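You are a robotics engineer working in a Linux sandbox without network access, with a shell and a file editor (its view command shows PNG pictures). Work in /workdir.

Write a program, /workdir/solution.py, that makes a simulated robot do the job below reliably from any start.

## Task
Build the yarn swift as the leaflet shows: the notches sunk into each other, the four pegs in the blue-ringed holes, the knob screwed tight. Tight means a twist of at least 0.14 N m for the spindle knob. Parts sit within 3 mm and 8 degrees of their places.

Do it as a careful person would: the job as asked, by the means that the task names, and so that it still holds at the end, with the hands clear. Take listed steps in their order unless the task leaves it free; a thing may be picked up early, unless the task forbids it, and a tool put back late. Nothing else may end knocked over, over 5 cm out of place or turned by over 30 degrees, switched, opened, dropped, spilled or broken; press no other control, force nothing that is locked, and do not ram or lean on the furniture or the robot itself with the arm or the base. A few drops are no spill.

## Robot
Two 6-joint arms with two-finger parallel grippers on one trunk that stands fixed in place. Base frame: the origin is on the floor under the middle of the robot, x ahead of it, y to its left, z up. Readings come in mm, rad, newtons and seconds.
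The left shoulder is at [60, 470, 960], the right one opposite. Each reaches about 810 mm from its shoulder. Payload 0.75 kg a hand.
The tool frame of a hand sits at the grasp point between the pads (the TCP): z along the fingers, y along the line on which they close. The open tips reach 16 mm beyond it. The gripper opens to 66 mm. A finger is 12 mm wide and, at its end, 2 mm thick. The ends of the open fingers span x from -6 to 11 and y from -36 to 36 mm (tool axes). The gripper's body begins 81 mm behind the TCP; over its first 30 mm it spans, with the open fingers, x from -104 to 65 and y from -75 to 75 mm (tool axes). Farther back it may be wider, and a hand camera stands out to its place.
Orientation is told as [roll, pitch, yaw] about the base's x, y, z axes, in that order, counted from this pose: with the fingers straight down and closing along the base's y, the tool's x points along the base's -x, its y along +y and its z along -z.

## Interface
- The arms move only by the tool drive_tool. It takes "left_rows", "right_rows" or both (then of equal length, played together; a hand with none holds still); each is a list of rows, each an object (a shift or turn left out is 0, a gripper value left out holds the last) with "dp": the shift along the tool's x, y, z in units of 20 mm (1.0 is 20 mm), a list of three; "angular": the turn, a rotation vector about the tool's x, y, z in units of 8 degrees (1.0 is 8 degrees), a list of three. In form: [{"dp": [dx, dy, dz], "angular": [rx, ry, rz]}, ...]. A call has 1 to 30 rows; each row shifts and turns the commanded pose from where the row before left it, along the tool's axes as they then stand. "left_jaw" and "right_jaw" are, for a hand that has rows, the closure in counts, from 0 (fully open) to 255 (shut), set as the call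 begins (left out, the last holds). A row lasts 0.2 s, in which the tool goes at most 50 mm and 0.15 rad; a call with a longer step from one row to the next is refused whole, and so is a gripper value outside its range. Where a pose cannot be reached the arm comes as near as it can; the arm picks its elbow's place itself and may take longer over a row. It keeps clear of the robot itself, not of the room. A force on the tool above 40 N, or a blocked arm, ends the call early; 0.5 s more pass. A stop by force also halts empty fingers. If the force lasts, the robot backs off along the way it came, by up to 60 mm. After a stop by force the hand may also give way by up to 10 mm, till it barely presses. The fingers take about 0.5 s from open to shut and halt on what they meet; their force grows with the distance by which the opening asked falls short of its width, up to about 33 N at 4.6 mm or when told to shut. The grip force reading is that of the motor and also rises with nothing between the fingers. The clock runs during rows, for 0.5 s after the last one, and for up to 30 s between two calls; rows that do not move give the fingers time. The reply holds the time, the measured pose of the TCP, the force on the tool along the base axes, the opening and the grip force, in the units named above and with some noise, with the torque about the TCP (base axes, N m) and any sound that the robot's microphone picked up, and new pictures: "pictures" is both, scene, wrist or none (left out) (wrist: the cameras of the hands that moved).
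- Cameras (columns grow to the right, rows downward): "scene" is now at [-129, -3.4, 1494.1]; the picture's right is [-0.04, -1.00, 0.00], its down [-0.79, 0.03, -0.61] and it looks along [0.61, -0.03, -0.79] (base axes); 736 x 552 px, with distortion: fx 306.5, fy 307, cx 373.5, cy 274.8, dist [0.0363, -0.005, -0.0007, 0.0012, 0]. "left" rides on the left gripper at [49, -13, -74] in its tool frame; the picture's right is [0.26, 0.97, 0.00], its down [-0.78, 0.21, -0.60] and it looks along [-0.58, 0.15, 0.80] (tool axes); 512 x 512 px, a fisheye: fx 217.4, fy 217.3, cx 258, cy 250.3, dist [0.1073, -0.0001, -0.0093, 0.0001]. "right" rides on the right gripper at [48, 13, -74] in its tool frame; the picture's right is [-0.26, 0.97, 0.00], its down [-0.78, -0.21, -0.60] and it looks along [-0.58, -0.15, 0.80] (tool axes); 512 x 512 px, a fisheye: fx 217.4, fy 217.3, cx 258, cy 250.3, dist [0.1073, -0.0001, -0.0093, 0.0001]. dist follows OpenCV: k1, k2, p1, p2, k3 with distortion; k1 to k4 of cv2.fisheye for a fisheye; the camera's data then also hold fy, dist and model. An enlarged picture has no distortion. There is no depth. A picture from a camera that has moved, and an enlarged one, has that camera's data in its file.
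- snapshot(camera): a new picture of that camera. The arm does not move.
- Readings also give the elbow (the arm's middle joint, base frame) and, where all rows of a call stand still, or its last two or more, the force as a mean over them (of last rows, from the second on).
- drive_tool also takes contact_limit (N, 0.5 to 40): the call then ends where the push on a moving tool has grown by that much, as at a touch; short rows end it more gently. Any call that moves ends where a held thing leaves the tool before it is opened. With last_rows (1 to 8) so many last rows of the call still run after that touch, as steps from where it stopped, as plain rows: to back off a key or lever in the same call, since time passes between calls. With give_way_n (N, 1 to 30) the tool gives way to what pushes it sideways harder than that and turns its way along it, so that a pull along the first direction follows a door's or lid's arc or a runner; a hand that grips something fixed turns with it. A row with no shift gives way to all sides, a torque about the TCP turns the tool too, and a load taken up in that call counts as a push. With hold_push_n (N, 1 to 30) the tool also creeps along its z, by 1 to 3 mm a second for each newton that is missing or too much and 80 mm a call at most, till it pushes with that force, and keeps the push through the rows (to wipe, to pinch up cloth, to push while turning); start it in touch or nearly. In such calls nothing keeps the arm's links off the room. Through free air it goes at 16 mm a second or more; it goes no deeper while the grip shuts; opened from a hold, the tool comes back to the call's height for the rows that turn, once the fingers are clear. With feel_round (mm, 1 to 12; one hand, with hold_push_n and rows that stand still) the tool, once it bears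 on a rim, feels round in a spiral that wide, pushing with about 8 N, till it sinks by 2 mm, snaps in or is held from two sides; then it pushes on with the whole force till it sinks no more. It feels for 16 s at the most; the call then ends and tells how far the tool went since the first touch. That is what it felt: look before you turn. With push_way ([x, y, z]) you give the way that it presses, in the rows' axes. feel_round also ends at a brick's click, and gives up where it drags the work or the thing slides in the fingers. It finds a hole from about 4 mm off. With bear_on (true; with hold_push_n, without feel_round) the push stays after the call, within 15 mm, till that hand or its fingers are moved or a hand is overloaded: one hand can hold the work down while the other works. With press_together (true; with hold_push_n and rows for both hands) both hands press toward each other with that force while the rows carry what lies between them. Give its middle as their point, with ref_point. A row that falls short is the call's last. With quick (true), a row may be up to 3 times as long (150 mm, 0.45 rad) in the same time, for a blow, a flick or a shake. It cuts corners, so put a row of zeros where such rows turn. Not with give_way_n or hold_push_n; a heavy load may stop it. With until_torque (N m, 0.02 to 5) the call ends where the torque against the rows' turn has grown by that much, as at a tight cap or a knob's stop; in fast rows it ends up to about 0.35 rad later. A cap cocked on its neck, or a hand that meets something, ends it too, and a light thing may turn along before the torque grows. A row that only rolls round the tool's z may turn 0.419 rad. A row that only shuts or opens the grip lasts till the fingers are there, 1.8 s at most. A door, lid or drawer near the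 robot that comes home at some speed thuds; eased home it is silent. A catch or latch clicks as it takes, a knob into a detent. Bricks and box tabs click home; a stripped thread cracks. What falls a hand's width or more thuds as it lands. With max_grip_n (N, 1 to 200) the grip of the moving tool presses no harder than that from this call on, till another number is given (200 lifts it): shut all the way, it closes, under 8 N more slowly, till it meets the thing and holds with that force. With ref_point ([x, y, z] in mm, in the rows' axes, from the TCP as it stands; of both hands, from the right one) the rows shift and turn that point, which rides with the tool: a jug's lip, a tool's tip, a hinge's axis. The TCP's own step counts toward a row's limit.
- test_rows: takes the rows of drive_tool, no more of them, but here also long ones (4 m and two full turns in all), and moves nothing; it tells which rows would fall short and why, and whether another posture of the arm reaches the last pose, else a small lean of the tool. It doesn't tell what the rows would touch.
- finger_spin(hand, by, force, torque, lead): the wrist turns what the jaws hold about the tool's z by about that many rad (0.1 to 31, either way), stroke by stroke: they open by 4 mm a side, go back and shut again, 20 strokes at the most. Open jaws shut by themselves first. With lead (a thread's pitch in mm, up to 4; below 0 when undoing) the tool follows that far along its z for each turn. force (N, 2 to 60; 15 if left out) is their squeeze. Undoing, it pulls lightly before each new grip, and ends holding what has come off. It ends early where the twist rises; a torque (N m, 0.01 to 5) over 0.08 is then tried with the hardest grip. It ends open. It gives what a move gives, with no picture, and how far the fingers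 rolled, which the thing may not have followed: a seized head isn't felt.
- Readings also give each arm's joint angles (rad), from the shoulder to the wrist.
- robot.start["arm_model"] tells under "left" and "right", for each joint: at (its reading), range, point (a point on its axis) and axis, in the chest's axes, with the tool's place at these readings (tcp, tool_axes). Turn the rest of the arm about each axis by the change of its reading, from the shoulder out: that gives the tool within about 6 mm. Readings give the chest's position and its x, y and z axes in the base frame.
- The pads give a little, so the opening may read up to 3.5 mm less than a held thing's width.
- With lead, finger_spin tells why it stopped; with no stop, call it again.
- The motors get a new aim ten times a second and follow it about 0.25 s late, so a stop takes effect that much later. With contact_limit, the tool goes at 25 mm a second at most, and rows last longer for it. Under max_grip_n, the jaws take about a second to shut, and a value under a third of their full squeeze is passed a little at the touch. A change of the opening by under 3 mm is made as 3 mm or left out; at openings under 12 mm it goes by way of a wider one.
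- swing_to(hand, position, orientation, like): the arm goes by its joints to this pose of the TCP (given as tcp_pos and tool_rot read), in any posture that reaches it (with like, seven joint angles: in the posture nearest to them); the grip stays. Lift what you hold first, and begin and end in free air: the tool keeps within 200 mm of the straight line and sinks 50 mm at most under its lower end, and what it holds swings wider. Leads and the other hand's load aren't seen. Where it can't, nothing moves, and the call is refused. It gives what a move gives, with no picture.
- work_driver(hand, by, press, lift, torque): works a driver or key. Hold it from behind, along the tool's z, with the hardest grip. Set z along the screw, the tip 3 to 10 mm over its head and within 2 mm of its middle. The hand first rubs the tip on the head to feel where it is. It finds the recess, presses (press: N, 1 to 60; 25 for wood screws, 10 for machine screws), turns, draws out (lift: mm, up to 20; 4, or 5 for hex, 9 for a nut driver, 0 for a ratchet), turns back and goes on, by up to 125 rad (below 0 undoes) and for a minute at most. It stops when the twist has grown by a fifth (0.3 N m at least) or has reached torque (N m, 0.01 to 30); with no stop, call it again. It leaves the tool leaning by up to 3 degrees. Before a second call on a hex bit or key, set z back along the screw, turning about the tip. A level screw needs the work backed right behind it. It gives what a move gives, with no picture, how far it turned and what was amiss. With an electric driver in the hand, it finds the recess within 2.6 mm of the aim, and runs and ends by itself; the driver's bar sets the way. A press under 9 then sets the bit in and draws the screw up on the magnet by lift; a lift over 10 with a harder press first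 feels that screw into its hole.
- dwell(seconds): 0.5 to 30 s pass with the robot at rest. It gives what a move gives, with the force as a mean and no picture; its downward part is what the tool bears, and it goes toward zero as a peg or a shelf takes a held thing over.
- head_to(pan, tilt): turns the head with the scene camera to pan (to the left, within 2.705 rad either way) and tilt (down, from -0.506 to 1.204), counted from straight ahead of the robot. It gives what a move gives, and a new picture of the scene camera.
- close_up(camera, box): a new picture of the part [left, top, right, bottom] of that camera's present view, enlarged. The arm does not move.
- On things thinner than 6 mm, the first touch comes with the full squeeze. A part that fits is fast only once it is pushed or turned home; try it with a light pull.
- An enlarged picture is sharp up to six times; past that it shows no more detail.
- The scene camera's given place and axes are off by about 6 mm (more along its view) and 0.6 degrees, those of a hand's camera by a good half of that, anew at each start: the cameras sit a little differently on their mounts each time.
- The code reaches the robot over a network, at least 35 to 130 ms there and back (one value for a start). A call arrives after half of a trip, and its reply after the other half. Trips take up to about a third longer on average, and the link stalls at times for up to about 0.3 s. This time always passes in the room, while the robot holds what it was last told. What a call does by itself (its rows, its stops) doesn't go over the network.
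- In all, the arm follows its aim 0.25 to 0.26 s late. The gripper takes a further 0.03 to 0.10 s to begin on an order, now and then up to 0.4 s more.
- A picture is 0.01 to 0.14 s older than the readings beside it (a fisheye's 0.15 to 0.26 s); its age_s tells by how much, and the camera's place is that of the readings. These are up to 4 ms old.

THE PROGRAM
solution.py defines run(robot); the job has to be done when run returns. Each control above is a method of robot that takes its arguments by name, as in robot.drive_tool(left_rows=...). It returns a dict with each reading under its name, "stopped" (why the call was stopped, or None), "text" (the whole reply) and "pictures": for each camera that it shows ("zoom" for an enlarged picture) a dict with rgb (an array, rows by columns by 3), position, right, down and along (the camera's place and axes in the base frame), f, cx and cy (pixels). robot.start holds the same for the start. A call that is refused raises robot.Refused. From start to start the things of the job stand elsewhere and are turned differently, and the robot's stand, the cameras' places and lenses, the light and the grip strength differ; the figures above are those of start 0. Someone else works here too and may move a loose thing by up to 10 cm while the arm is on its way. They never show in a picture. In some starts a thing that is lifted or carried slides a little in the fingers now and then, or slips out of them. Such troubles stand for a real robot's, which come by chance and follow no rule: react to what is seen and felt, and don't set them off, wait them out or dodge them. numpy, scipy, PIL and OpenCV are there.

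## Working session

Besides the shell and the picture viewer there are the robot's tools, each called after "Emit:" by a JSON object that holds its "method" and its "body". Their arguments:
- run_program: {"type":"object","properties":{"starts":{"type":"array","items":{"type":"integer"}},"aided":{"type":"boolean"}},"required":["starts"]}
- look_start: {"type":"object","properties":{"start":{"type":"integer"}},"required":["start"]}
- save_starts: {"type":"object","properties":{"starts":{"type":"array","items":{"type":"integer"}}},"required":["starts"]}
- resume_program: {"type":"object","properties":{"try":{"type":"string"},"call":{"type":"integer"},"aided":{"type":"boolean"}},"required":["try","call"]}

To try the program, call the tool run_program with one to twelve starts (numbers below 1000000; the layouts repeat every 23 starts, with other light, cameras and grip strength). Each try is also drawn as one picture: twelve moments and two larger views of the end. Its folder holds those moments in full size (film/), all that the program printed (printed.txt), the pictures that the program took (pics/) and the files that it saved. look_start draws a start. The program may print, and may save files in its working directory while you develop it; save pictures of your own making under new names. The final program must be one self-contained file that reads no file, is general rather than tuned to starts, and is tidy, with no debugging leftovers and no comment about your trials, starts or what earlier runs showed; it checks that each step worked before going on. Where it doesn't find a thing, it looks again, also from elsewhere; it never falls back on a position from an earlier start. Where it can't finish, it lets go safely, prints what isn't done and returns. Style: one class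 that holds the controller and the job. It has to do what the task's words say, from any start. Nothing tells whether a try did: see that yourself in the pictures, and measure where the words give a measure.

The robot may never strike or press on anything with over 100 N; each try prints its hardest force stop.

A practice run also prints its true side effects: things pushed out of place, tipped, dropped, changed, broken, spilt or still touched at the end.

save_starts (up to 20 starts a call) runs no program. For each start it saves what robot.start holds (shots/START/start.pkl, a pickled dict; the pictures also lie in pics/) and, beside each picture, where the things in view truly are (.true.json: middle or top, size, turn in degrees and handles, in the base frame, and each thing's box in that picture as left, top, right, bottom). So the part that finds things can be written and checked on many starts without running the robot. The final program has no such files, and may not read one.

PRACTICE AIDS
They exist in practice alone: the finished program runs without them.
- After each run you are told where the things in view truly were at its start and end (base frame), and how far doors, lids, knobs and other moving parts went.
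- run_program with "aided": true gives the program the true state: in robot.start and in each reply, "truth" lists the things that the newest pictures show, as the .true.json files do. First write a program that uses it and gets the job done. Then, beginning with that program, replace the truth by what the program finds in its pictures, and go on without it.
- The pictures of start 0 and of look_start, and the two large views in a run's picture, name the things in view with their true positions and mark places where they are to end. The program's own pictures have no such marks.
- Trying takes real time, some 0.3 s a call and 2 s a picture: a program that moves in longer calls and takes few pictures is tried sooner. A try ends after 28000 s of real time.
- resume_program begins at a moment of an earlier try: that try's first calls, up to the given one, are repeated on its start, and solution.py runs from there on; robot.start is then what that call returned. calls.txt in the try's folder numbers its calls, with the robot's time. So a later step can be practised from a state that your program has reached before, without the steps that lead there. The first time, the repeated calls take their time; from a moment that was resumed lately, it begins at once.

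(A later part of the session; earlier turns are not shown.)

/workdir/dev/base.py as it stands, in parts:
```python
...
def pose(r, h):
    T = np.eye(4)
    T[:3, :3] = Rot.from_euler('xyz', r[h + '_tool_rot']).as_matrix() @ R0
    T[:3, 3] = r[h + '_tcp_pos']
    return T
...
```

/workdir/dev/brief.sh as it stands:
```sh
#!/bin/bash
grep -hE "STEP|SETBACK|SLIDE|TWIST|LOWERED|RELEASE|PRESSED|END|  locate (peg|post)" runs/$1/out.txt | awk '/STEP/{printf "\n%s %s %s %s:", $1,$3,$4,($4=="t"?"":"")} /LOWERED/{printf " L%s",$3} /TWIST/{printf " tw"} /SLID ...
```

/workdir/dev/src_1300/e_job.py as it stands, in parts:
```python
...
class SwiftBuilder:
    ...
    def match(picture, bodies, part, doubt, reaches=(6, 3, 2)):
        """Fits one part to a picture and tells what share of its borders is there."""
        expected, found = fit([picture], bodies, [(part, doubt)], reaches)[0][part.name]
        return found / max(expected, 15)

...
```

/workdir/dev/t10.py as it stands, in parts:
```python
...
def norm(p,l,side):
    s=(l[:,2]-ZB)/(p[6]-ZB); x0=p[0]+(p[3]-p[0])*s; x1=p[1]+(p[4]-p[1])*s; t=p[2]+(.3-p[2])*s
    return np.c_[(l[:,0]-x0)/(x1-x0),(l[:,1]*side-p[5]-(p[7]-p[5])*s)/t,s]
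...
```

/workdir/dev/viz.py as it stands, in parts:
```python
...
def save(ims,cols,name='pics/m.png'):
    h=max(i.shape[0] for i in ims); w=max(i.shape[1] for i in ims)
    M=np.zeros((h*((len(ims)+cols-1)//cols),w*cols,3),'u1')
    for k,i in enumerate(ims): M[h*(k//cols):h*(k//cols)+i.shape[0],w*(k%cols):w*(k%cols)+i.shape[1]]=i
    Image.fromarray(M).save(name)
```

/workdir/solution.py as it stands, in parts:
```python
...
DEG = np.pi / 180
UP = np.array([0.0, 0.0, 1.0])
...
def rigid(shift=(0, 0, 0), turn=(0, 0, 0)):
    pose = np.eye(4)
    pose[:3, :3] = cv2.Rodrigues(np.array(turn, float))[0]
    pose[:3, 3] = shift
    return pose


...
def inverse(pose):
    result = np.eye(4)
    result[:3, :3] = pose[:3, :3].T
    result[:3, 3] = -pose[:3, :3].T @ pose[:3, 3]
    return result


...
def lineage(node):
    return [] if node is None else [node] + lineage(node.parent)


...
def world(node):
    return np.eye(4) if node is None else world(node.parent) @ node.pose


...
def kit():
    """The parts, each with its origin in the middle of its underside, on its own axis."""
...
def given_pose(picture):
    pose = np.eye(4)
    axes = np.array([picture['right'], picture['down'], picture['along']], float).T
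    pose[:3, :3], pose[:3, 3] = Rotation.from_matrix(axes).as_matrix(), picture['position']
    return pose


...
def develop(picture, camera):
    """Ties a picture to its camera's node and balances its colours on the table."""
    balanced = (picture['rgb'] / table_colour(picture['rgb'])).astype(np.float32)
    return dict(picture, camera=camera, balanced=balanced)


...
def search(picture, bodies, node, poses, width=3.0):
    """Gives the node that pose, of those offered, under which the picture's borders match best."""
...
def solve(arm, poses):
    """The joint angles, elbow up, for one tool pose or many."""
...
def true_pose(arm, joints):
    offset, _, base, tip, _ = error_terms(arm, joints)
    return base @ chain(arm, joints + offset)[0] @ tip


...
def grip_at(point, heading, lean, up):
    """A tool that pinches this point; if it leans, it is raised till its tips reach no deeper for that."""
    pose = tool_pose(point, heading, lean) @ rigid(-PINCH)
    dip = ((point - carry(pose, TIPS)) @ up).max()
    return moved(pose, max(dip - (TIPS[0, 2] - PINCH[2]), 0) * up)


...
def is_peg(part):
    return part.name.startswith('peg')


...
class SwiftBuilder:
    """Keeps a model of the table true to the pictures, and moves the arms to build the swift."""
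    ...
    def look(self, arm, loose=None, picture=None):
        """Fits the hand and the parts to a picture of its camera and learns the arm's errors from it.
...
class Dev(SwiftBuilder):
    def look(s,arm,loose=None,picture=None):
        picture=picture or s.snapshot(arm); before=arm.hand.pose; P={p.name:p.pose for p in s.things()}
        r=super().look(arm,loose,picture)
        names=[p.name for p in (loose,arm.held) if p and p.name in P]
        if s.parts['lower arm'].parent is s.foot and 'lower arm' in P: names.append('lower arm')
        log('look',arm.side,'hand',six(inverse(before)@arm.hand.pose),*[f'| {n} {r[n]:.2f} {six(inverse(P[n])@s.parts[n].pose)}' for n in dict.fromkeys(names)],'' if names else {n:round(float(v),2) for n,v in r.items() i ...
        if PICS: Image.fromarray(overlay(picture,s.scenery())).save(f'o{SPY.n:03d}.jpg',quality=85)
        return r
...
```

```bash
cd /workdir && awk -F'[][]' '$2>=52 && $2<=132' runs/060_start147/out.txt | grep -v "  gap\|  locate"| sed 's/ gap [0-9.]*//' | cut -c1-170
```

```text
[52] travel [2.5 -2.0 -0.3 0.2 -0.1 -0.0] F [2 -1 0]
[54] travel [-0.5 1.1 0.9 -0.1 -0.1 -0.2] F [-2 1 1]
[55] look left hand [0.1 0.2 -0.4 0.2 0.1 0.0] | short foot 1.00 [-1.0 0.6 -0.0 0.0 0.0 0.1] 
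[56]   move [1.0 0.1 -1.7 -0.2 0.1 0.2] F [-2 2 1]
[57] look left hand [-0.1 0.2 -0.1 0.0 -0.0 -0.0] | short foot 1.00 [0.0 -0.0 -0.0 0.0 0.0 0.0] 
[58]   move [-0.3 -0.5 -0.2 -0.1 -0.1 0.0] F [0 0 1]
[60]   move [0.3 -0.2 -0.3 0.0 0.1 0.1] F [0 1 -4]
[61] look left hand [0.1 -0.1 0.2 0.0 -0.0 0.0] | short foot 0.99 [0.1 0.0 0.3 0.3 0.3 -0.1] 
[62] travel [-2.1 1.1 2.4 0.2 -0.2 -0.3] F [0 -1 1] h [0.0 -2.4 102.4]
[63] look left hand [1.2 0.9 0.9 -0.2 -0.1 0.0] | long foot 0.97 [1.2 0.8 0.0 -0.0 -0.0 0.0] | short foot 0.96 [-0.5 0.1 0.1 0.3 -0.3 0.0] 
[64]   move [0.5 0.5 -0.8 0.2 -0.1 0.1] F [-4 3 0] h [-0.7 0.2 83.2]
[65] look left hand [0.1 -0.1 0.2 -0.0 0.0 -0.0] | short foot 0.95 [0.0 0.0 -0.0 0.0 0.0 -0.0] 
[66]   move [-0.8 -0.8 0.2 -0.1 0.3 -0.2] F [-0 -1 1] h [1.1 -0.4 74.2]
[67]   move [0.3 -1.6 3.8 -0.3 0.2 -0.1] F [-1 1 8] h [1.4 1.0 69.0]
[68]   move [1.4 -2.8 8.8 -0.7 -0.1 -0.0] F [-0 2 15] h [1.9 2.7 68.8]
[69]   move [1.9 -2.4 3.4 -0.3 -0.3 -0.2] F [-0 -1 -3] h [3.1 5.7 78.2]
[70] look left hand [-0.1 0.1 0.1 -0.0 -0.0 -0.0] | long foot 0.97 [4.1 -1.7 0.0 0.0 -0.0 0.3] | short foot 0.98 [-0.3 0.0 0.5 -0.0 1.8 0.0] 
[71]   move [0.9 0.2 -1.2 -0.1 0.3 0.1] F [-0 -1 1] h [-0.5 0.6 71.6]
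[72]   move [0.7 0.8 2.1 -0.1 -0.1 0.2] F [4 -7 -3] h [-1.0 0.3 74.9]
[73]   move [0.9 1.1 -0.9 0.0 -0.0 -0.1] F [-4 5 -0] h [-1.4 0.2 71.9]
[74]   move [1.4 -0.3 0.4 -0.2 -0.1 -0.1] F [4 -3 -2] h [-0.3 1.4 73.2]
[75]   move [0.6 -1.2 0.6 -0.1 -0.2 0.0] F [1 -1 -0] h [0.7 1.1 64.9]
[76]   move [-1.0 0.8 -3.6 0.6 0.3 -0.1] F [-4 5 -2] h [-0.4 -1.5 52.2]
[77]   move [-0.5 -0.6 -2.0 0.4 0.3 0.2] F [-2 1 0] h [0.7 -0.2 36.2]
[78]   move [-0.9 0.4 -2.5 0.4 0.4 -0.1] F [-1 1 -0] h [0.1 -1.2 19.8]
[79]   move [0.2 -1.7 5.7 -0.3 -0.0 0.1] F [-2 3 8] h [1.5 1.1 17.7]
[80]   move [-0.8 -1.3 0.0 0.0 -0.1 0.1] F [-1 1 -3] h [3.0 1.1 23.7]
[81] look left hand [0.0 0.0 0.0 0.0 0.0 0.0] | long foot 0.97 [0.0 0.0 0.0 0.0 0.0 0.0] | short foot 0.98 [0.6 -0.0 0.2 -0.4 0.3 -0.0] 
[82]   move [0.2 -0.9 0.3 -0.1 0.1 0.2] F [5 -6 -3] h [4.3 1.7 22.0]
[83]   move [-0.1 -0.4 -0.8 0.1 -0.2 0.0] F [4 -4 -3] h [3.9 1.2 21.0]
[84]   move [0.4 -1.5 5.6 -0.1 -0.1 0.2] F [-2 5 8] h [4.6 2.2 17.6]
[85]   move [0.6 -1.6 5.7 -0.0 -0.1 0.1] F [-3 4 7] h [4.6 2.4 17.7]
[86]   move [-0.6 0.1 2.1 0.0 -0.0 0.2] F [1 -0 -4] h [4.7 1.8 25.8]
[87] look left hand [0.0 0.0 0.0 0.0 0.0 0.0] | long foot 0.97 [0.0 0.0 0.0 0.0 0.0 0.0] | short foot 0.98 [0.1 -0.0 0.1 0.0 -0.0 -0.0] 
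[88]   move [-0.4 -1.1 0.8 -0.1 0.0 -0.0] F [-5 6 0] h [6.0 2.0 22.6]
[89]   move [0.1 -0.8 1.2 0.0 -0.0 -0.1] F [2 -4 0] h [5.4 2.3 22.9]
[90]   move [-0.6 -0.1 1.2 0.3 0.1 -0.1] F [-1 1 -3] h [5.2 1.3 22.9]
[91]   move [0.3 -2.0 5.6 -0.4 -0.0 -0.1] F [-2 3 8] h [6.6 3.1 17.6]
[92]   move [0.3 -2.1 5.4 -0.5 0.1 -0.1] F [1 1 13] h [6.7 3.2 17.4]
[93]   move [0.2 -0.1 -0.7 0.1 0.0 -0.0] F [0 0 -4] h [6.6 3.4 22.7]
[94] look left hand [0.0 0.0 0.0 0.0 0.0 0.0] | long foot 0.79 [0.0 0.0 0.0 0.0 0.0 0.0] | short foot 0.95 [0.0 0.0 -0.0 0.0 -0.1 0.0] 
[95]   move [-0.2 -0.4 -0.1 -0.1 -0.2 -0.4] F [-0 2 0] h [7.0 3.5 21.4]
[96]   move [0.9 -1.3 5.6 -0.4 -0.3 0.4] F [-5 6 8] h [7.4 5.0 17.7]
[97]   move [1.4 -2.6 5.6 -0.7 -0.3 0.3] F [-3 3 5] h [8.3 6.1 17.6]
[98]   move [0.3 -1.1 0.5 -0.2 -0.3 0.4] F [4 -4 -3] h [9.2 7.0 24.1]
[99] SLIDE short foot [0.7 -0.0 -1.0 0.3 -2.6 0.0]
[99] look left hand [0.0 0.0 0.0 0.0 0.0 0.0] | long foot 0.76 [0.0 0.0 0.0 0.0 0.0 0.0] | short foot 0.95 [-0.1 -0.0 0.1 -0.0 0.5 0.0] 
[100]   move [0.2 -1.6 -2.6 -0.1 0.2 0.1] F [-4 6 -0] h [10.4 7.9 19.0]
[101]   move [0.5 -0.6 -1.1 0.1 0.0 0.0] F [5 -7 -2] h [9.4 7.7 20.5]
[102]   move [-0.6 -0.1 -0.3 0.1 0.1 0.1] F [6 -6 -3] h [9.5 6.4 21.4]
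[103]   move [-0.0 -0.4 5.9 -0.2 -0.2 0.2] F [-1 3 6] h [9.4 7.2 17.9]
[104]   move [0.6 -1.5 5.8 -0.5 -0.2 0.2] F [-2 4 5] h [10.2 8.4 17.8]
[105]   move [0.2 -0.9 3.7 -0.5 -0.3 0.0] F [4 -5 -2] h [11.0 9.2 27.5]
[106] look left hand [0.0 0.0 0.0 0.0 0.0 0.0] | long foot 0.44 [0.0 0.0 0.0 0.0 0.0 0.0] | short foot 0.92 [-0.0 0.0 0.0 0.1 -0.0 -0.0] 
[106] LOWERED 45 calls
[106] SETBACK Setback('the long foot is not where it was')
[106] RECOVER
[107]   move [-0.4 -0.0 2.5 -0.3 -0.3 -0.0] F [2 -4 -4]
[108]   move [0.0 -1.2 6.6 -0.4 -0.3 -0.1] F [-1 1 -2]
[114] SURVEY missing set() cpu 52
[114] STEP short foot t 238.1
[114] SPOT short foot 3.2 [380.0 176.0 740.0 -0.0 -0.0 -165.0] 1.6
[115] travel [-1.0 2.9 -1.6 0.3 0.2 0.1] F [1 -1 1]
[116] look left hand [-0.3 0.3 -0.2 -0.1 -0.0 0.0] | short foot 0.98 [0.9 -0.7 -0.4 1.6 -0.3 -0.6] 
[117]   move [0.4 -1.1 0.5 -0.2 -0.3 -0.1] F [-3 2 1]
[118]   move [0.4 -1.1 1.6 -0.3 -0.2 -0.2] F [-0 1 3]
[120]   move [-1.0 -0.4 0.8 0.0 0.1 0.2] F [0 0 -2]
[121] look left hand [-0.2 0.1 -0.0 0.1 0.1 -0.0] | short foot 1.00 [-0.8 0.1 -0.0 0.0 0.0 -0.0] 
[121] TAKE short foot left cost 2.7 at [-0 0 17] z [0.57 0.00 -0.82] cpu 54
[123] travel [-0.9 -0.1 0.6 0.1 -0.1 -0.2] F [1 -1 -0]
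[124] look left hand [0.9 -1.0 -0.1 0.1 0.2 -0.1] | short foot 0.99 [0.8 0.5 -0.0 -0.0 -0.0 -0.1] 
[125]   move [1.2 0.5 1.1 0.1 -0.2 0.0] F [-4 2 2]
[126]   move [0.5 -0.1 0.1 -0.1 -0.2 -0.1] F [1 1 1]
[127] look left hand [0.2 -0.2 0.3 0.0 -0.1 -0.0] | short foot 1.00 [0.0 -0.2 0.0 0.0 0.0 -0.0] 
[128]   move [0.2 -0.1 -0.8 -0.1 0.3 -0.1] F [-3 2 2]
[130]   move [-1.3 0.3 -1.3 0.2 0.5 0.1] F [3 -3 -4]
[131] look left hand [0.1 0.0 -0.0 -0.0 -0.0 0.0] | short foot 0.88 [-0.3 0.3 0.0 0.5 0.1 0.2] 
[132] travel [-0.9 0.2 -1.1 0.3 -0.1 -0.3] F [0 -1 1] h [0.1 -1.0 98.9]
```

```bash
cd /workdir && for s in 147 148 149 150 151 152 153 154 155 157 158; do echo -n "$s: "; dev/brief.sh 060_start$s | tr '\n' ' ' | sed 's/\[[0-9]*\]//g; s/overview t ://; s/ t :/:/g; s/  */ /g'; echo; done
```

```text
147:  long foot : short foot : sl L45 !! short foot : L13 R(0.0 -0.4 16.8) P1.0 spacer: L12 R(-0.5 0.4 0.4) lower arm : L12 R(-0.6 -0.3 0.9) upper arm : sl L9 R(-1.0 0.4 10.2) P0.3 washer: L8 R(0.6 0.9 -0.1) knob: L8 peg 1 : L9 tw R(-0.4 -0.0 -3.8) peg 2 : L11 tw R(0.6 -0.0 -2.5) peg 3 : L9 tw R(-0.8 -0.0 -2.9) peg 4 : L11 tw R(-0.1 -0.0 -0.5) post: L10 R(-0.3 -0.5 1.1) final check : END t 895.7 cpu 87 arms -131.9 
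148:  long foot : short foot : L10 R(-1.2 -0.8 15.5) P0.1 spacer: L22 R(-0.0 1.8 1.1) lower arm : !!
149:  long foot : short foot : L11 R(-1.4 -2.2 15.6) P0.9 spacer: L14 R(-1.0 -1.3 0.5) lower arm : !!
150:  long foot : short foot : L15 R(-0.4 -3.0 16.9) P0.8 spacer: L14 R(-1.8 -0.4 -1.9) lower arm : !!
151:  long foot : short foot : L15 R(0.4 -0.6 15.1) P1.1 spacer: L13 R(0.3 -0.5 0.5) lower arm : L2 !! lower arm : L12 R(0.9 -1.5 0.8) upper arm : L16 R(-0.1 1.3 13.0) P-0.5 washer: L10 R(0.9 0.7 2.6) knob: L5 peg 1 : L7 tw R(-0.4 -0.0 -4.0) peg 2 : L10 tw R(0.1 -0.0 -2.2) peg 3 : L8 tw R(0.2 -0.0 -2.5) peg 4 : sl L10 tw R(0.6 0.0 -1.6) post: L8 R(-0.2 -0.2 1.2) final check : END t 840.2 cpu 81 arms 45.2 
152:  long foot : short foot : L10 R(-0.4 0.1 14.0) P0.4 spacer: L13 R(0.5 0.7 -0.0) lower arm : !!
153:  long foot : !! long foot : short foot : L12 R(0.3 -1.0 14.2) P0.4 spacer: sl L11 R(0.5 0.1 -0.0) lower arm : L11 R(0.1 0.6 2.1) upper arm : L8 R(0.3 -0.8 12.4) P-0.4 washer: L8 R(0.6 1.5 0.9) knob: L8 peg 1 : L10 !! peg 1 : tw L21 tw R(1.3 -0.0 -1.1) peg 2 : !! peg 2 : L11 tw R(-0.5 0.0 -3.1) peg 3 : L8 tw R(-1.4 -0.0 -2.3) peg 4 : L10 tw R(0.1 -0.0 -4.0) post: L9 R(-0.7 -0.4 0.8) final check : END t 934.9 cpu 97 arms 46.7 
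154:  long foot : short foot : sl L11 R(-0.9 2.8 13.8) P0.9 spacer: L12 R(-1.4 1.0 -0.3) lower arm : !!
155:  long foot : short foot : L13 R(-1.2 0.1 14.5) P0.6 spacer: L14 R(-1.9 0.7 0.0) lower arm : L10 R(-0.5 -0.0 2.4) upper arm : L0 !! upper arm : sl L10 R(0.1 1.3 11.9) P0.0 washer: sl L11 R(-1.1 0.5 -0.5) knob: L7 peg 1 : L12 tw R(-0.6 -0.0 -3.0) peg 2 : L10 tw R(0.7 -0.0 -1.9) peg 3 : L11 tw R(0.5 0.0 -3.1) peg 4 : L9 tw R(0.0 -0.0 -3.7) post: sl sl sl sl sl sl sl L56 R(-2.1 -2.4 0.2) final check : END t 924.1 cpu 84 arms -133.2 
157:  long foot : short foot : L13 R(-0.4 -2.1 16.0) P1.0 spacer: L11 R(0.6 1.1 0.1) lower arm : L12 R(-0.8 -1.2 1.3) upper arm : !!
158:  long foot : short foot : L11 R(-0.3 -0.5 15.0) P0.7 spacer: L10 R(-0.5 -0.9 2.9) lower arm : L12 R(0.5 -1.1 1.3) upper arm : L9 R(-0.3 -0.1 12.7) P-0.2 washer: L10 R(-0.2 0.9 0.2) knob: L10 peg 1 : L8 tw R(0.6 -0.0 -3.0) peg 2 : L12 tw R(0.8 -0.0 -2.2) peg 3 : L9 tw R(0.3 -0.0 -2.1) peg 4 : L10 tw R(0.5 -0.0 -3.5) post: sl sl L9 R(-0.2 -0.7 1.3) final check : END t 818.5 cpu 70 arms 37.2 
```

View /workdir/runs/060_start147/o081.jpg

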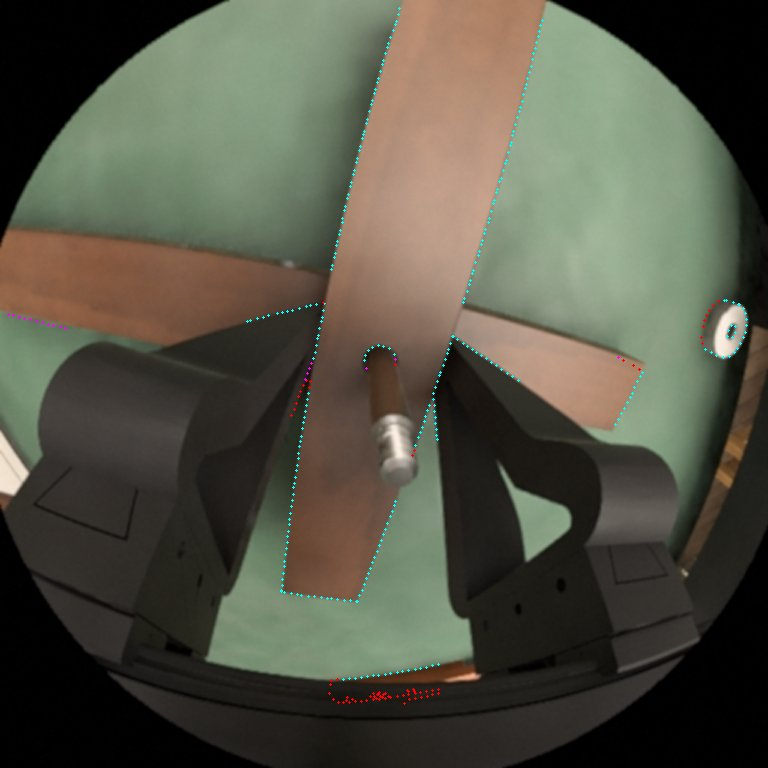

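```bash
cd /workdir && sed -n '/STEP post/,/STEP final/p' runs/060_start155/out.txt | grep -v "  gap"| sed 's/ gap [0-9.]*//' | cut -c1-190 | head -48; echo; sed -n '/STEP post/,/STEP final/p' runs/060_start158/out.txt | grep -v "  gap"| sed 's/ gap [0-9.]*//' | cut -c1-200
```

```text
[393] STEP post t 785.8
[393] TAKE post right cost 0.5 at [0 -0 52] z [0.29 0.29 -0.91] cpu 74
[395] travel [-1.5 -0.3 1.1 -0.5 -0.5 -0.3] F [2 -0 2]
[396] look right hand [-0.2 0.2 -0.3 0.0 -0.1 -0.1] | block 0.98 [0.8 -0.1 -0.0 0.0 0.0 -0.0] | lower arm 0.00 [0.0 -0.0 0.0 0.0 0.0 -0.4] 
[397]   move [-1.1 -0.7 0.5 -0.2 -0.0 -0.1] F [2 -0 2]
[398]   move [-0.9 -0.2 -0.5 -0.0 0.1 -0.1] F [-5 -1 0]
[399] look right hand [0.0 0.0 -0.1 0.0 0.0 -0.0] | block 0.97 [-0.1 0.3 -0.0 0.0 0.0 0.0] | lower arm 0.00 [-0.0 0.0 0.0 -0.0 -0.0 0.1] 
[400]   move [1.0 -0.5 1.7 -0.0 0.0 0.2] F [1 0 2]
[401]   move [0.5 0.5 0.1 0.2 -0.1 -0.0] F [4 0 -1]
[403]   move [0.1 0.1 0.2 0.0 -0.2 -0.1] F [-1 -0 -2]
[404]   locate post right [0.86 93.00] [5.5 4.2 -9.7 2.5 -3.3 -0.0] at [535 -398 769]
[404] SLIDE post [-0.0 -0.6 10.0 0.5 -2.9 -0.2]
[404] look right hand [-0.0 0.1 -0.0 0.0 -0.0 0.0] | post 0.83 [5.6 3.9 -9.1 1.7 -2.5 0.0] | lower arm 0.00 [0.0 -0.0 -0.0 -0.0 0.0 -0.1] 
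[405] travel [-0.1 3.0 -2.3 -0.1 0.3 -0.1] F [1 1 1] h [2.6 1.4 33.7]
[406]   locate post right [0.91 92.00] [-1.6 -1.3 3.4 -0.9 1.2 0.0] at [309 -168 782]
[406] SLIDE post [-1.1 0.0 -4.3 -0.2 2.0 0.1]
[406] look right hand [-0.1 -0.1 -0.2 -0.0 -0.1 0.0] | long foot 0.94 [1.1 -0.2 -0.0 0.0 0.0 0.4] | post 0.89 [-2.1 -1.7 4.3 -1.3 1.6 0.0] | lower arm 0.99 [-0.0 0.1 -0.0 -0.0 0.0 0.2] 
[407]   move [1.2 -0.1 -0.6 0.0 0.0 0.1] F [2 0 2] h [0.3 -1.1 19.4]
[408]   locate post right [0.85 93.00] [0.7 0.5 -1.5 0.3 -0.3 0.0] at [310 -169 763]
[408] look right hand [-0.0 0.0 -0.1 -0.0 -0.0 -0.0] | post 0.83 [0.7 0.5 -0.6 0.4 -0.5 0.0] | lower arm 0.99 [-0.1 0.0 -0.0 0.0 -0.0 0.0] 
[409]   move [0.1 0.7 0.2 0.0 -0.1 -0.3] F [3 2 -2] h [0.8 0.0 20.2]
[410]   move [-0.6 -0.6 -1.1 -0.4 0.3 0.0] F [-1 0 1] h [-1.3 0.6 13.0]
[411]   move [1.3 0.8 2.8 0.2 0.2 -0.3] F [-1 -1 9] h [1.4 -0.6 9.8]
[412]   move [0.3 5.0 8.2 0.9 0.2 -0.6] F [-3 -2 19] h [5.7 1.9 9.1]
[413]   move [-0.2 -0.5 -1.5 -0.4 0.1 0.4] F [0 0 -3] h [4.6 1.9 20.5]
[414]   locate post right [0.91 99.00] [-2.3 -1.7 0.7 -1.4 1.9 -0.0] at [310 -170 765]
[414] SLIDE post [-0.6 -0.1 0.2 -0.7 5.7 0.3]
[414] look right hand [-0.0 -0.0 -0.1 -0.0 -0.0 0.0] | long foot 0.93 [0.1 -0.0 -0.0 0.0 0.0 0.1] | post 0.87 [-4.8 -3.6 0.7 -3.9 5.1 -0.0] | lower arm 0.99 [-0.0 0.0 -0.0 0.0 0.0 0.1] 
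[415]   move [0.7 -0.4 -0.3 -0.3 -0.0 0.0] F [0 1 1] h [-0.4 -0.9 19.7]
[416]   move [0.2 -0.3 -0.1 -0.2 0.0 0.2] F [1 1 -2] h [-0.4 -0.3 19.9]
[417]   move [-0.1 0.1 -0.1 0.1 0.1 0.2] F [-0 -0 1] h [0.1 0.2 13.8]
[418]   move [0.8 0.9 2.3 0.3 0.2 -0.2] F [-1 -2 8] h [1.4 -0.1 10.1]
[419]   move [-0.8 5.6 8.2 0.9 0.4 -0.5] F [-4 -3 20] h [5.8 3.4 9.4]
[420]   move [0.6 -0.1 -0.5 -0.3 0.1 0.2] F [1 -0 -3] h [5.6 2.8 21.5]
[421]   locate post right [0.90 88.00] [-1.8 -1.4 0.1 -1.4 1.8 -0.0] at [310 -167 765]
[421] SLIDE post [-0.6 -0.1 0.8 0.1 4.8 -0.1]
[421] look right hand [-0.2 -0.0 -0.2 -0.0 -0.0 -0.0] | long foot 0.95 [0.0 0.1 -0.0 0.0 0.0 -0.2] | post 0.84 [-2.6 -2.9 -0.5 -3.5 3.3 -0.0] | lower arm 0.99 [-0.0 0.0 -0.0 0.0 0.0 0.0] 
[422]   move [2.1 1.3 -0.8 0.2 -0.0 -0.1] F [0 -0 2] h [3.7 -1.5 19.3]
[423]   move [0.1 0.1 0.4 -0.1 0.0 -0.1] F [3 2 -2] h [1.6 -0.1 20.4]
[424]   move [0.2 0.5 -0.7 0.1 -0.3 0.1] F [1 -0 1] h [2.3 -0.2 13.8]
[425]   move [-0.7 0.0 1.6 0.1 0.4 -0.2] F [-3 -4 8] h [1.2 1.1 9.4]
[426]   move [-0.2 4.2 8.3 1.1 0.7 -0.9] F [-5 -2 21] h [6.3 2.7 8.8]
[427]   move [-0.4 0.0 -0.4 -0.2 0.1 -0.0] F [0 1 -2] h [6.0 3.1 21.6]
[428]   locate post right [0.87 82.00] [-2.4 -1.8 0.8 -1.5 2.0 -0.0] at [309 -167 767]
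[428] SLIDE post [-0.5 0.1 -1.3 -0.1 4.0 0.1]
[428] look right hand [-0.2 0.0 -0.2 -0.0 0.0 0.0] | long foot 0.99 [-0.4 0.1 -0.0 0.0 0.0 0.0] | post 0.84 [-3.2 -2.9 1.2 -2.7 2.9 -0.0] | lower arm 0.98 [-0.0 0.0 -0.0 0.0 0.0 -0.0] 
[429]   move [-0.1 1.2 0.4 -0.0 -0.2 -0.1] F [1 1 0] h [-0.3 0.2 20.4]
[430]   move [-1.1 0.5 -0.5 -0.1 -0.1 0.1] F [-3 -1 1] h [-1.5 1.1 19.5]

[376] STEP post t 765.8
[376] TAKE post right cost 0.5 at [0 0 52] z [-0.11 -0.39 -0.91] cpu 66
[377] travel [-1.6 0.6 -1.5 -0.0 0.0 -0.4] F [1 -0 1]
[378] look right hand [0.0 0.0 -0.0 -0.0 -0.0 0.0] | block 1.00 [-0.4 -0.5 -0.0 0.0 0.0 0.1] | lower arm 0.00 [0.0 0.0 0.0 0.0 0.0 0.0] 
[379]   move [-0.0 1.8 -1.4 0.1 0.1 0.1] F [0 1 1]
[380]   move [-1.3 0.6 -0.6 -0.0 0.0 0.1] F [4 1 -0]
[381]   move [-0.4 0.9 -0.4 0.1 -0.1 0.0] F [-2 -0 -0]
[382] look right hand [-0.0 -0.0 -0.1 -0.0 -0.0 0.0] | block 1.00 [0.1 0.0 -0.0 0.0 0.0 -0.0] | lower arm 0.00 [0.0 0.0 0.0 0.0 0.0 0.0] 
[383]   move [0.6 -2.0 2.0 0.1 -0.1 -0.0] F [1 0 1]
[384]   move [0.7 -1.3 0.4 0.1 0.1 0.2] F [-5 -2 2]
[385]   move [-0.7 -0.2 -0.6 0.1 0.2 -0.1] F [3 1 0]
[387]   move [-0.8 0.6 -0.9 0.2 0.1 0.4] F [0 0 -2]
[388]   locate post right [0.89 89.00] [-3.0 -6.8 -10.0 -4.5 2.0 0.0] at [620 -346 767]
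[388] look right hand [-0.0 0.0 0.3 0.0 -0.0 -0.0] | post 0.89 [0.7 0.5 0.4 0.4 -1.0 0.0] | lower arm 0.00 [0.0 0.0 0.0 0.0 0.0 0.0] 
[389] travel [-0.1 2.5 0.4 -0.3 0.1 0.1] F [0 0 1] h [1.0 -2.0 36.4]
[390]   locate post right [0.93 75.00] [-0.5 -1.6 -8.9 -1.2 0.4 0.0] at [556 -83 771]
[390] SLIDE post [3.0 -0.3 9.2 -0.1 -0.8 0.0]
[390] look right hand [-0.1 0.0 -0.3 0.0 0.0 0.0] | long foot 0.98 [-0.3 -0.5 -0.0 0.0 0.0 1.9] | post 0.78 [-1.5 -2.1 -10.0 -1.2 1.1 0.0] | lower arm 1.00 [0.0 0.0 0.1 0.1 -0.1 -2.3] 
[391]   move [1.8 -0.9 0.7 -0.3 -0.3 -0.4] F [-5 -4 0] h [-2.5 0.4 20.7]
[392]   locate post right [1.00 81.00] [0.8 1.8 2.6 1.5 -0.6 -0.0] at [557 -84 768]
[392] SLIDE post [-1.2 0.0 -2.9 -0.3 2.4 0.1]
[392] look right hand [-0.1 0.0 -0.1 -0.0 -0.0 0.0] | post 0.95 [1.0 2.5 3.1 2.3 -0.9 -0.0] | lower arm 0.99 [0.0 0.0 0.1 -0.0 -0.1 -0.3] 
[393]   move [-0.3 -0.3 -0.9 -0.1 0.1 -0.0] F [5 3 -2] h [0.2 0.6 19.1]
[394]   move [-0.3 0.5 2.3 0.3 0.1 0.0] F [0 0 2] h [0.7 -0.7 15.4]
[395]   move [0.5 0.5 2.9 0.2 -0.1 -0.1] F [-1 -1 1] h [-0.4 -0.9 12.3]
[396]   move [-0.7 -0.9 1.3 0.1 -0.2 -0.1] F [1 0 2] h [0.2 0.9 7.6]
[397]   move [-0.5 -0.7 2.7 0.1 -0.1 -0.1] F [-4 -2 0] h [0.2 0.7 1.3]
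[397] LOWERED 9 calls
[397] RELEASE post [-0.2 -0.7 1.3 -0.1 -0.3 179.9]
[399]   move [-1.1 -1.1 -0.6 0.0 -0.3 0.1] F [0 -0 -2]
[400] look right hand [-0.1 -0.1 -0.1 -0.0 -0.1 0.0] | long foot 0.98 [-0.0 -0.3 -0.0 -0.0 0.0 0.1] | lower arm 0.97 [0.0 0.1 0.0 -0.0 0.1 0.2] 
[400]   locate post long foot [1.00 53.00] [-0.1 -0.3 -0.8 0.6 -0.3 -0.0] at [556 -81 743]
[401]   move [0.4 0.3 1.8 -0.1 0.0 0.2] F [1 -0 -2]
[402] look right hand [-0.0 -0.0 -0.1 -0.1 0.0 0.0] | long foot 1.00 [0.1 0.3 -0.0 -0.0 -0.0 -0.2] | lower arm 1.00 [-0.0 0.1 0.0 -0.0 -0.1 0.2] 
[402] EYE 0.0 model yaw 159.9
[402] STEP final check t 808.5
```

```bash
cd /workdir && python - <<'E'
from PIL import Image
fs=['060_start155/o404.jpg','060_start155/o408.jpg','060_start158/o388.jpg','060_start158/o390.jpg']
W=Image.new('RGB',(1500,750))
for i,f in enumerate(fs):
    W.paste(Image.open('runs/'+f).crop((270,230,520,730)).resize((375,750),Image.LANCZOS),(375*i,0))
W.save('/tmp/m.jpg',quality=92)
E
```

```text
(no output)
```

View /tmp/m.jpg

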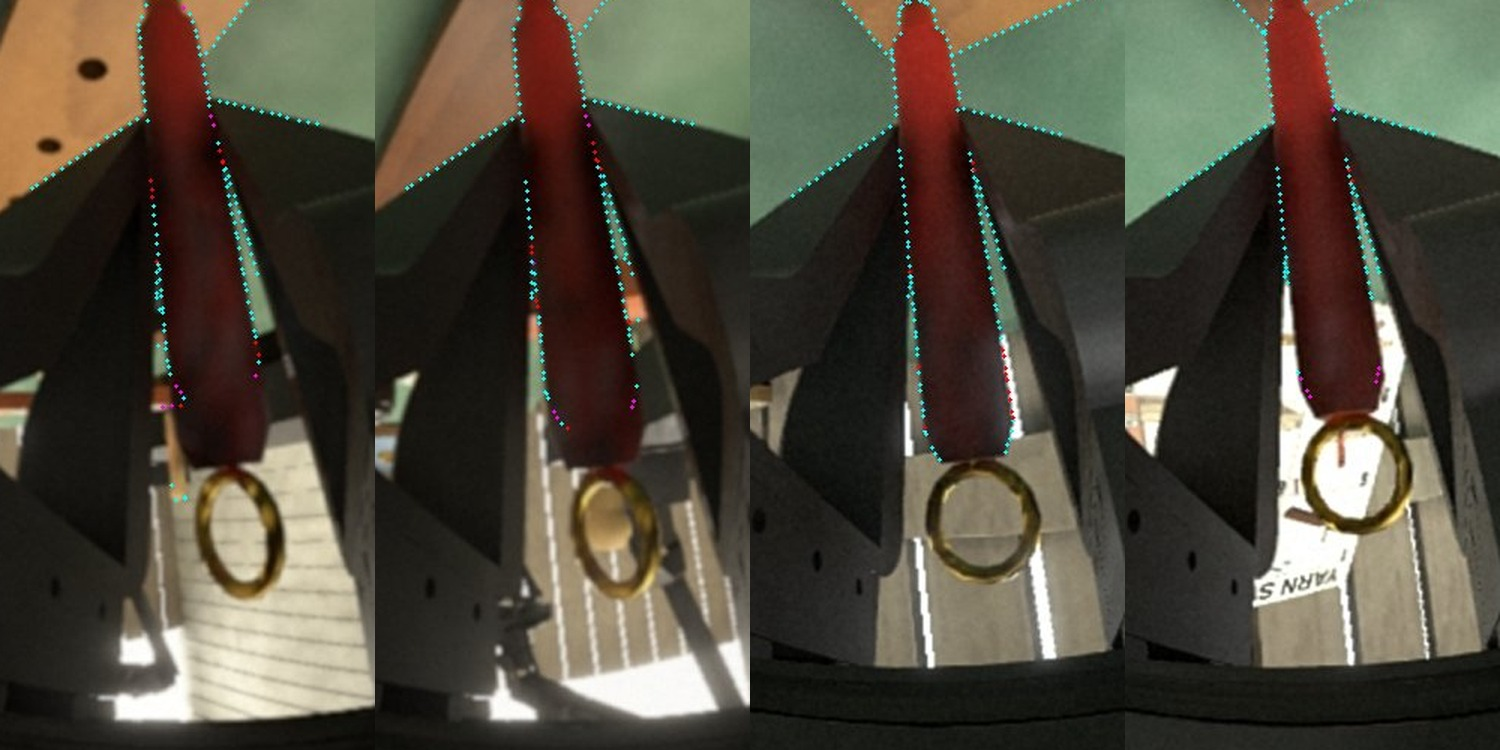

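```bash
cd /workdir && ls runs/060_start155/pics | sed -n '150,170p' | tr '\n' ' '; cat runs/060_start155/pics/404_right.json | head -c 700; echo; cat dev/base.py | head -30
```

```text
342_right.png 346_right.json 346_right.png 348_right.json 348_right.png 359_right.json 359_right.png 362_right.json 362_right.png 365_right.json 365_right.png 372_right.json 372_right.png 374_right.json 374_right.png 376_right.json 376_right.png 386_right.json 386_right.png 390_right.json 390_right.png 
import numpy as np, pickle, time
from scipy.spatial.transform import Rotation as Rot
np.set_printoptions(precision=2, suppress=True, linewidth=200)
R0 = np.diag([-1.0, 1.0, -1.0])
def pose(r, h):
    T = np.eye(4)
    T[:3, :3] = Rot.from_euler('xyz', r[h + '_tool_rot']).as_matrix() @ R0
    T[:3, 3] = r[h + '_tcp_pos']
    return T
def make(p, yaw=0, lean=0):
    T = np.eye(4)
    T[:3, :3] = Rot.from_euler('z', yaw, degrees=True).as_matrix() @ Rot.from_euler('y', -lean, degrees=True).as_matrix() @ R0
    T[:3, 3] = p
    return T
def rows_between(A, B, step=30, ang=0.12, nmin=1):
    d = B[:3, 3] - A[:3, 3]
    w = Rot.from_matrix(A[:3, :3].T @ B[:3, :3]).as_rotvec()
    n = max(nmin, int(np.ceil(max(np.linalg.norm(d) / step, np.linalg.norm(w) / ang))))
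    rows = []
    for i in range(n):
        R = A[:3, :3] @ Rot.from_rotvec(w * i / n).as_matrix()
        rows.append({'dp': (R.T @ d / n / 20).tolist(), 'angular': (np.degrees(w / n) / 8).tolist()})
    return rows
def err(A, B):
    return np.r_[A[:3, 3] - B[:3, 3], np.degrees(Rot.from_matrix(A[:3, :3] @ B[:3, :3].T).as_rotvec())]
J = [0, 1, 3, 4, 5, 6]
class Arm:
    def __init__(s, start, h):
        m = start['arm_model'][h]
        s.at = np.array(m['at'])[J]; s.pt = np.array(m['point'])[J] + start['chest position']cat: runs/060_start155/pics/404_right.json: No such file or directory
```

```bash
cd /workdir && ls runs/060_start155/pics | grep png | tail -32 | tr '\n' ' '; ls runs/060_start155/pics | grep -c png; ls runs/060_start155/o*.jpg | wc -l; cat runs/060_start155/pics/390_right.json | tr -d ' \n' | head -c 700; sed -n 400,410p runs/060_start155/calls.txt
```

```text
392_right.png 396_right.png 399_right.png 401_right.png 411_right.png 414_right.png 417_right.png 421_right.png 423_right.png 425_right.png 434_right.png 438_right.png 441_right.png 446_right.png 448_right.png 450_right.png 456_right.png 463_right.png 471_right.png 479_right.png 487_right.png 493_right.png 499_right.png 507_right.png 509_right.png 511_right.png 513_right.png 522_right.png 525_scene.png 526_zoom.png 527_zoom.png 528_zoom.png 117
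102
{"position":[535.3,-237.1,936.6],"right":[0.984,-0.0794,0.1591],"down":[-0.1759,-0.3041,0.9362],"along":[-0.026,-0.9493,-0.3132],"f":217.4,"cx":258.0,"cy":250.3,"fy":217.3,"dist":[0.1073,-0.0001,-0.0093,0.0001],"model":"fisheye","age_s":0.181}400 805.2 s drive_tool
401 806.4 s drive_tool
402 808.0 s drive_tool
403 809.7 s drive_tool
404 809.8 s snapshot
405 814.9 s drive_tool
406 815.0 s snapshot
407 817.4 s drive_tool
408 817.4 s snapshot
409 819.2 s drive_tool
410 820.5 s drive_tool
```

```bash
cd /workdir && cat > dev/replay.py <<'E'
import sys,glob,json,re,os; sys.path.insert(0,'/workdir')
import solution
from solution import *
def pics_of(run):
    calls=[int(l.split()[0]) for l in open(run+'/calls.txt') if l.rstrip().endswith('snapshot')]
    files=sorted((f for f in glob.glob(run+'/pics/*.png') if re.search('(left|right).png',f) and not os.path.basename(f).startswith('000')),key=lambda f:int(os.path.basename(f).split('_')[0]))
    assert len(calls)==len(files),(run,len(calls),len(files))
    return dict(zip(calls,files))
def state(run,n):
    k=max(int(os.path.basename(f)[1:-4]) for f in glob.glob(run+'/c*.pkl') if int(os.path.basename(f)[1:-4])<n)
    b=SwiftBuilder.__new__(SwiftBuilder); b.__dict__.update(pickle.load(open(f'{run}/c{k}.pkl','rb')))
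    for name,new in kit().items():
        old=b.parts[name]; old.__dict__.update({k:v for k,v in new.__dict__.items() if k not in('pose','parent')})
    return b
def load(b,f,gap):
    p=json.load(open(f[:-4]+'.json')); p['rgb']=np.array(Image.open(f).convert('RGB'))
    arm=b.arms['right' in f]; arm.joints=solve(arm,given_pose(p)@inverse(arm.mount)); arm.hand.pose=true_pose(arm,arm.joints); arm.gap=gap
    for blade,sign in zip(arm.fingers,(1,-1)): blade.pose=rigid((0,sign*gap/2,0))
    return arm,develop(p,arm.camera)
def takes(run):
    out=[];cur=None
    for l in open(run+'/out.txt'):
        m=re.match(r'\[(\d+)\] TAKE (peg \d|post) (\w+) .* z \[(\S+) (\S+) (\S+)\]',l)
        if m: cur=dict(n=int(m[1]),name=m[2],z=np.array([float(v) for v in m.groups()[3:]]),looks=[]); out.append(cur)
        elif 'TAKE' in l or 'LOWERED' in l: cur=None
        m=re.match(r'\[(\d+)\] look .*\| (peg \d|post) ',l)
        if m and cur: cur['looks'].append(int(m[1]))
    return [t for t in out if len(t['looks'])>=3]
E
cat > dev/t20.py <<'E'
from replay import *
S=[]
for run in sorted(glob.glob('/workdir/runs/04[78]_*')+glob.glob('/workdir/runs/060_*')):
    try: P=pics_of(run)
    except AssertionError as e: print(e); continue
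    for t in takes(run):
        b=state(run,t['n']+1); part=b.parts[t['name']]
        lean=min((0,12,24,34,44),key=lambda l:abs(np.cos(l*DEG)+t['z'][2])); grip=grip_at((0,0,50),np.arctan2(t['z'][1],t['z'][0]),lean*DEG,UP)
        for k,n in enumerate(t['looks'][:3]):
            arm,pic=load(b,P[n],12.6)
            if k==0:
                if is_peg(part):
                    e=min((p for p in b.parts.values() if is_peg(p)),key=lambda p:np.linalg.norm(world(p)[:2,3]-arm.hand.pose[:2,3])); e.pose,e.parent=part.pose,part.parent
            part.parent,part.pose=arm.hand,inverse(grip); arm.held=part; arm.hold=part.pose
            b.follow_slide=lambda *a:None
            sh=b.look(arm,lineage(b.foot)[-1],pic); del b.follow_slide
            S.append(pickle.dumps((os.path.basename(run),n,k,b,arm,dict(pic,balanced=None),sh[part.name])))
pickle.dump(S,open('/tmp/sticks.pkl','wb')); print(len(S))
E
cd dev && time python t20.py
```

```text
339
real	1m26.263s
user	2m33.159s
sys	0m3.201s
```

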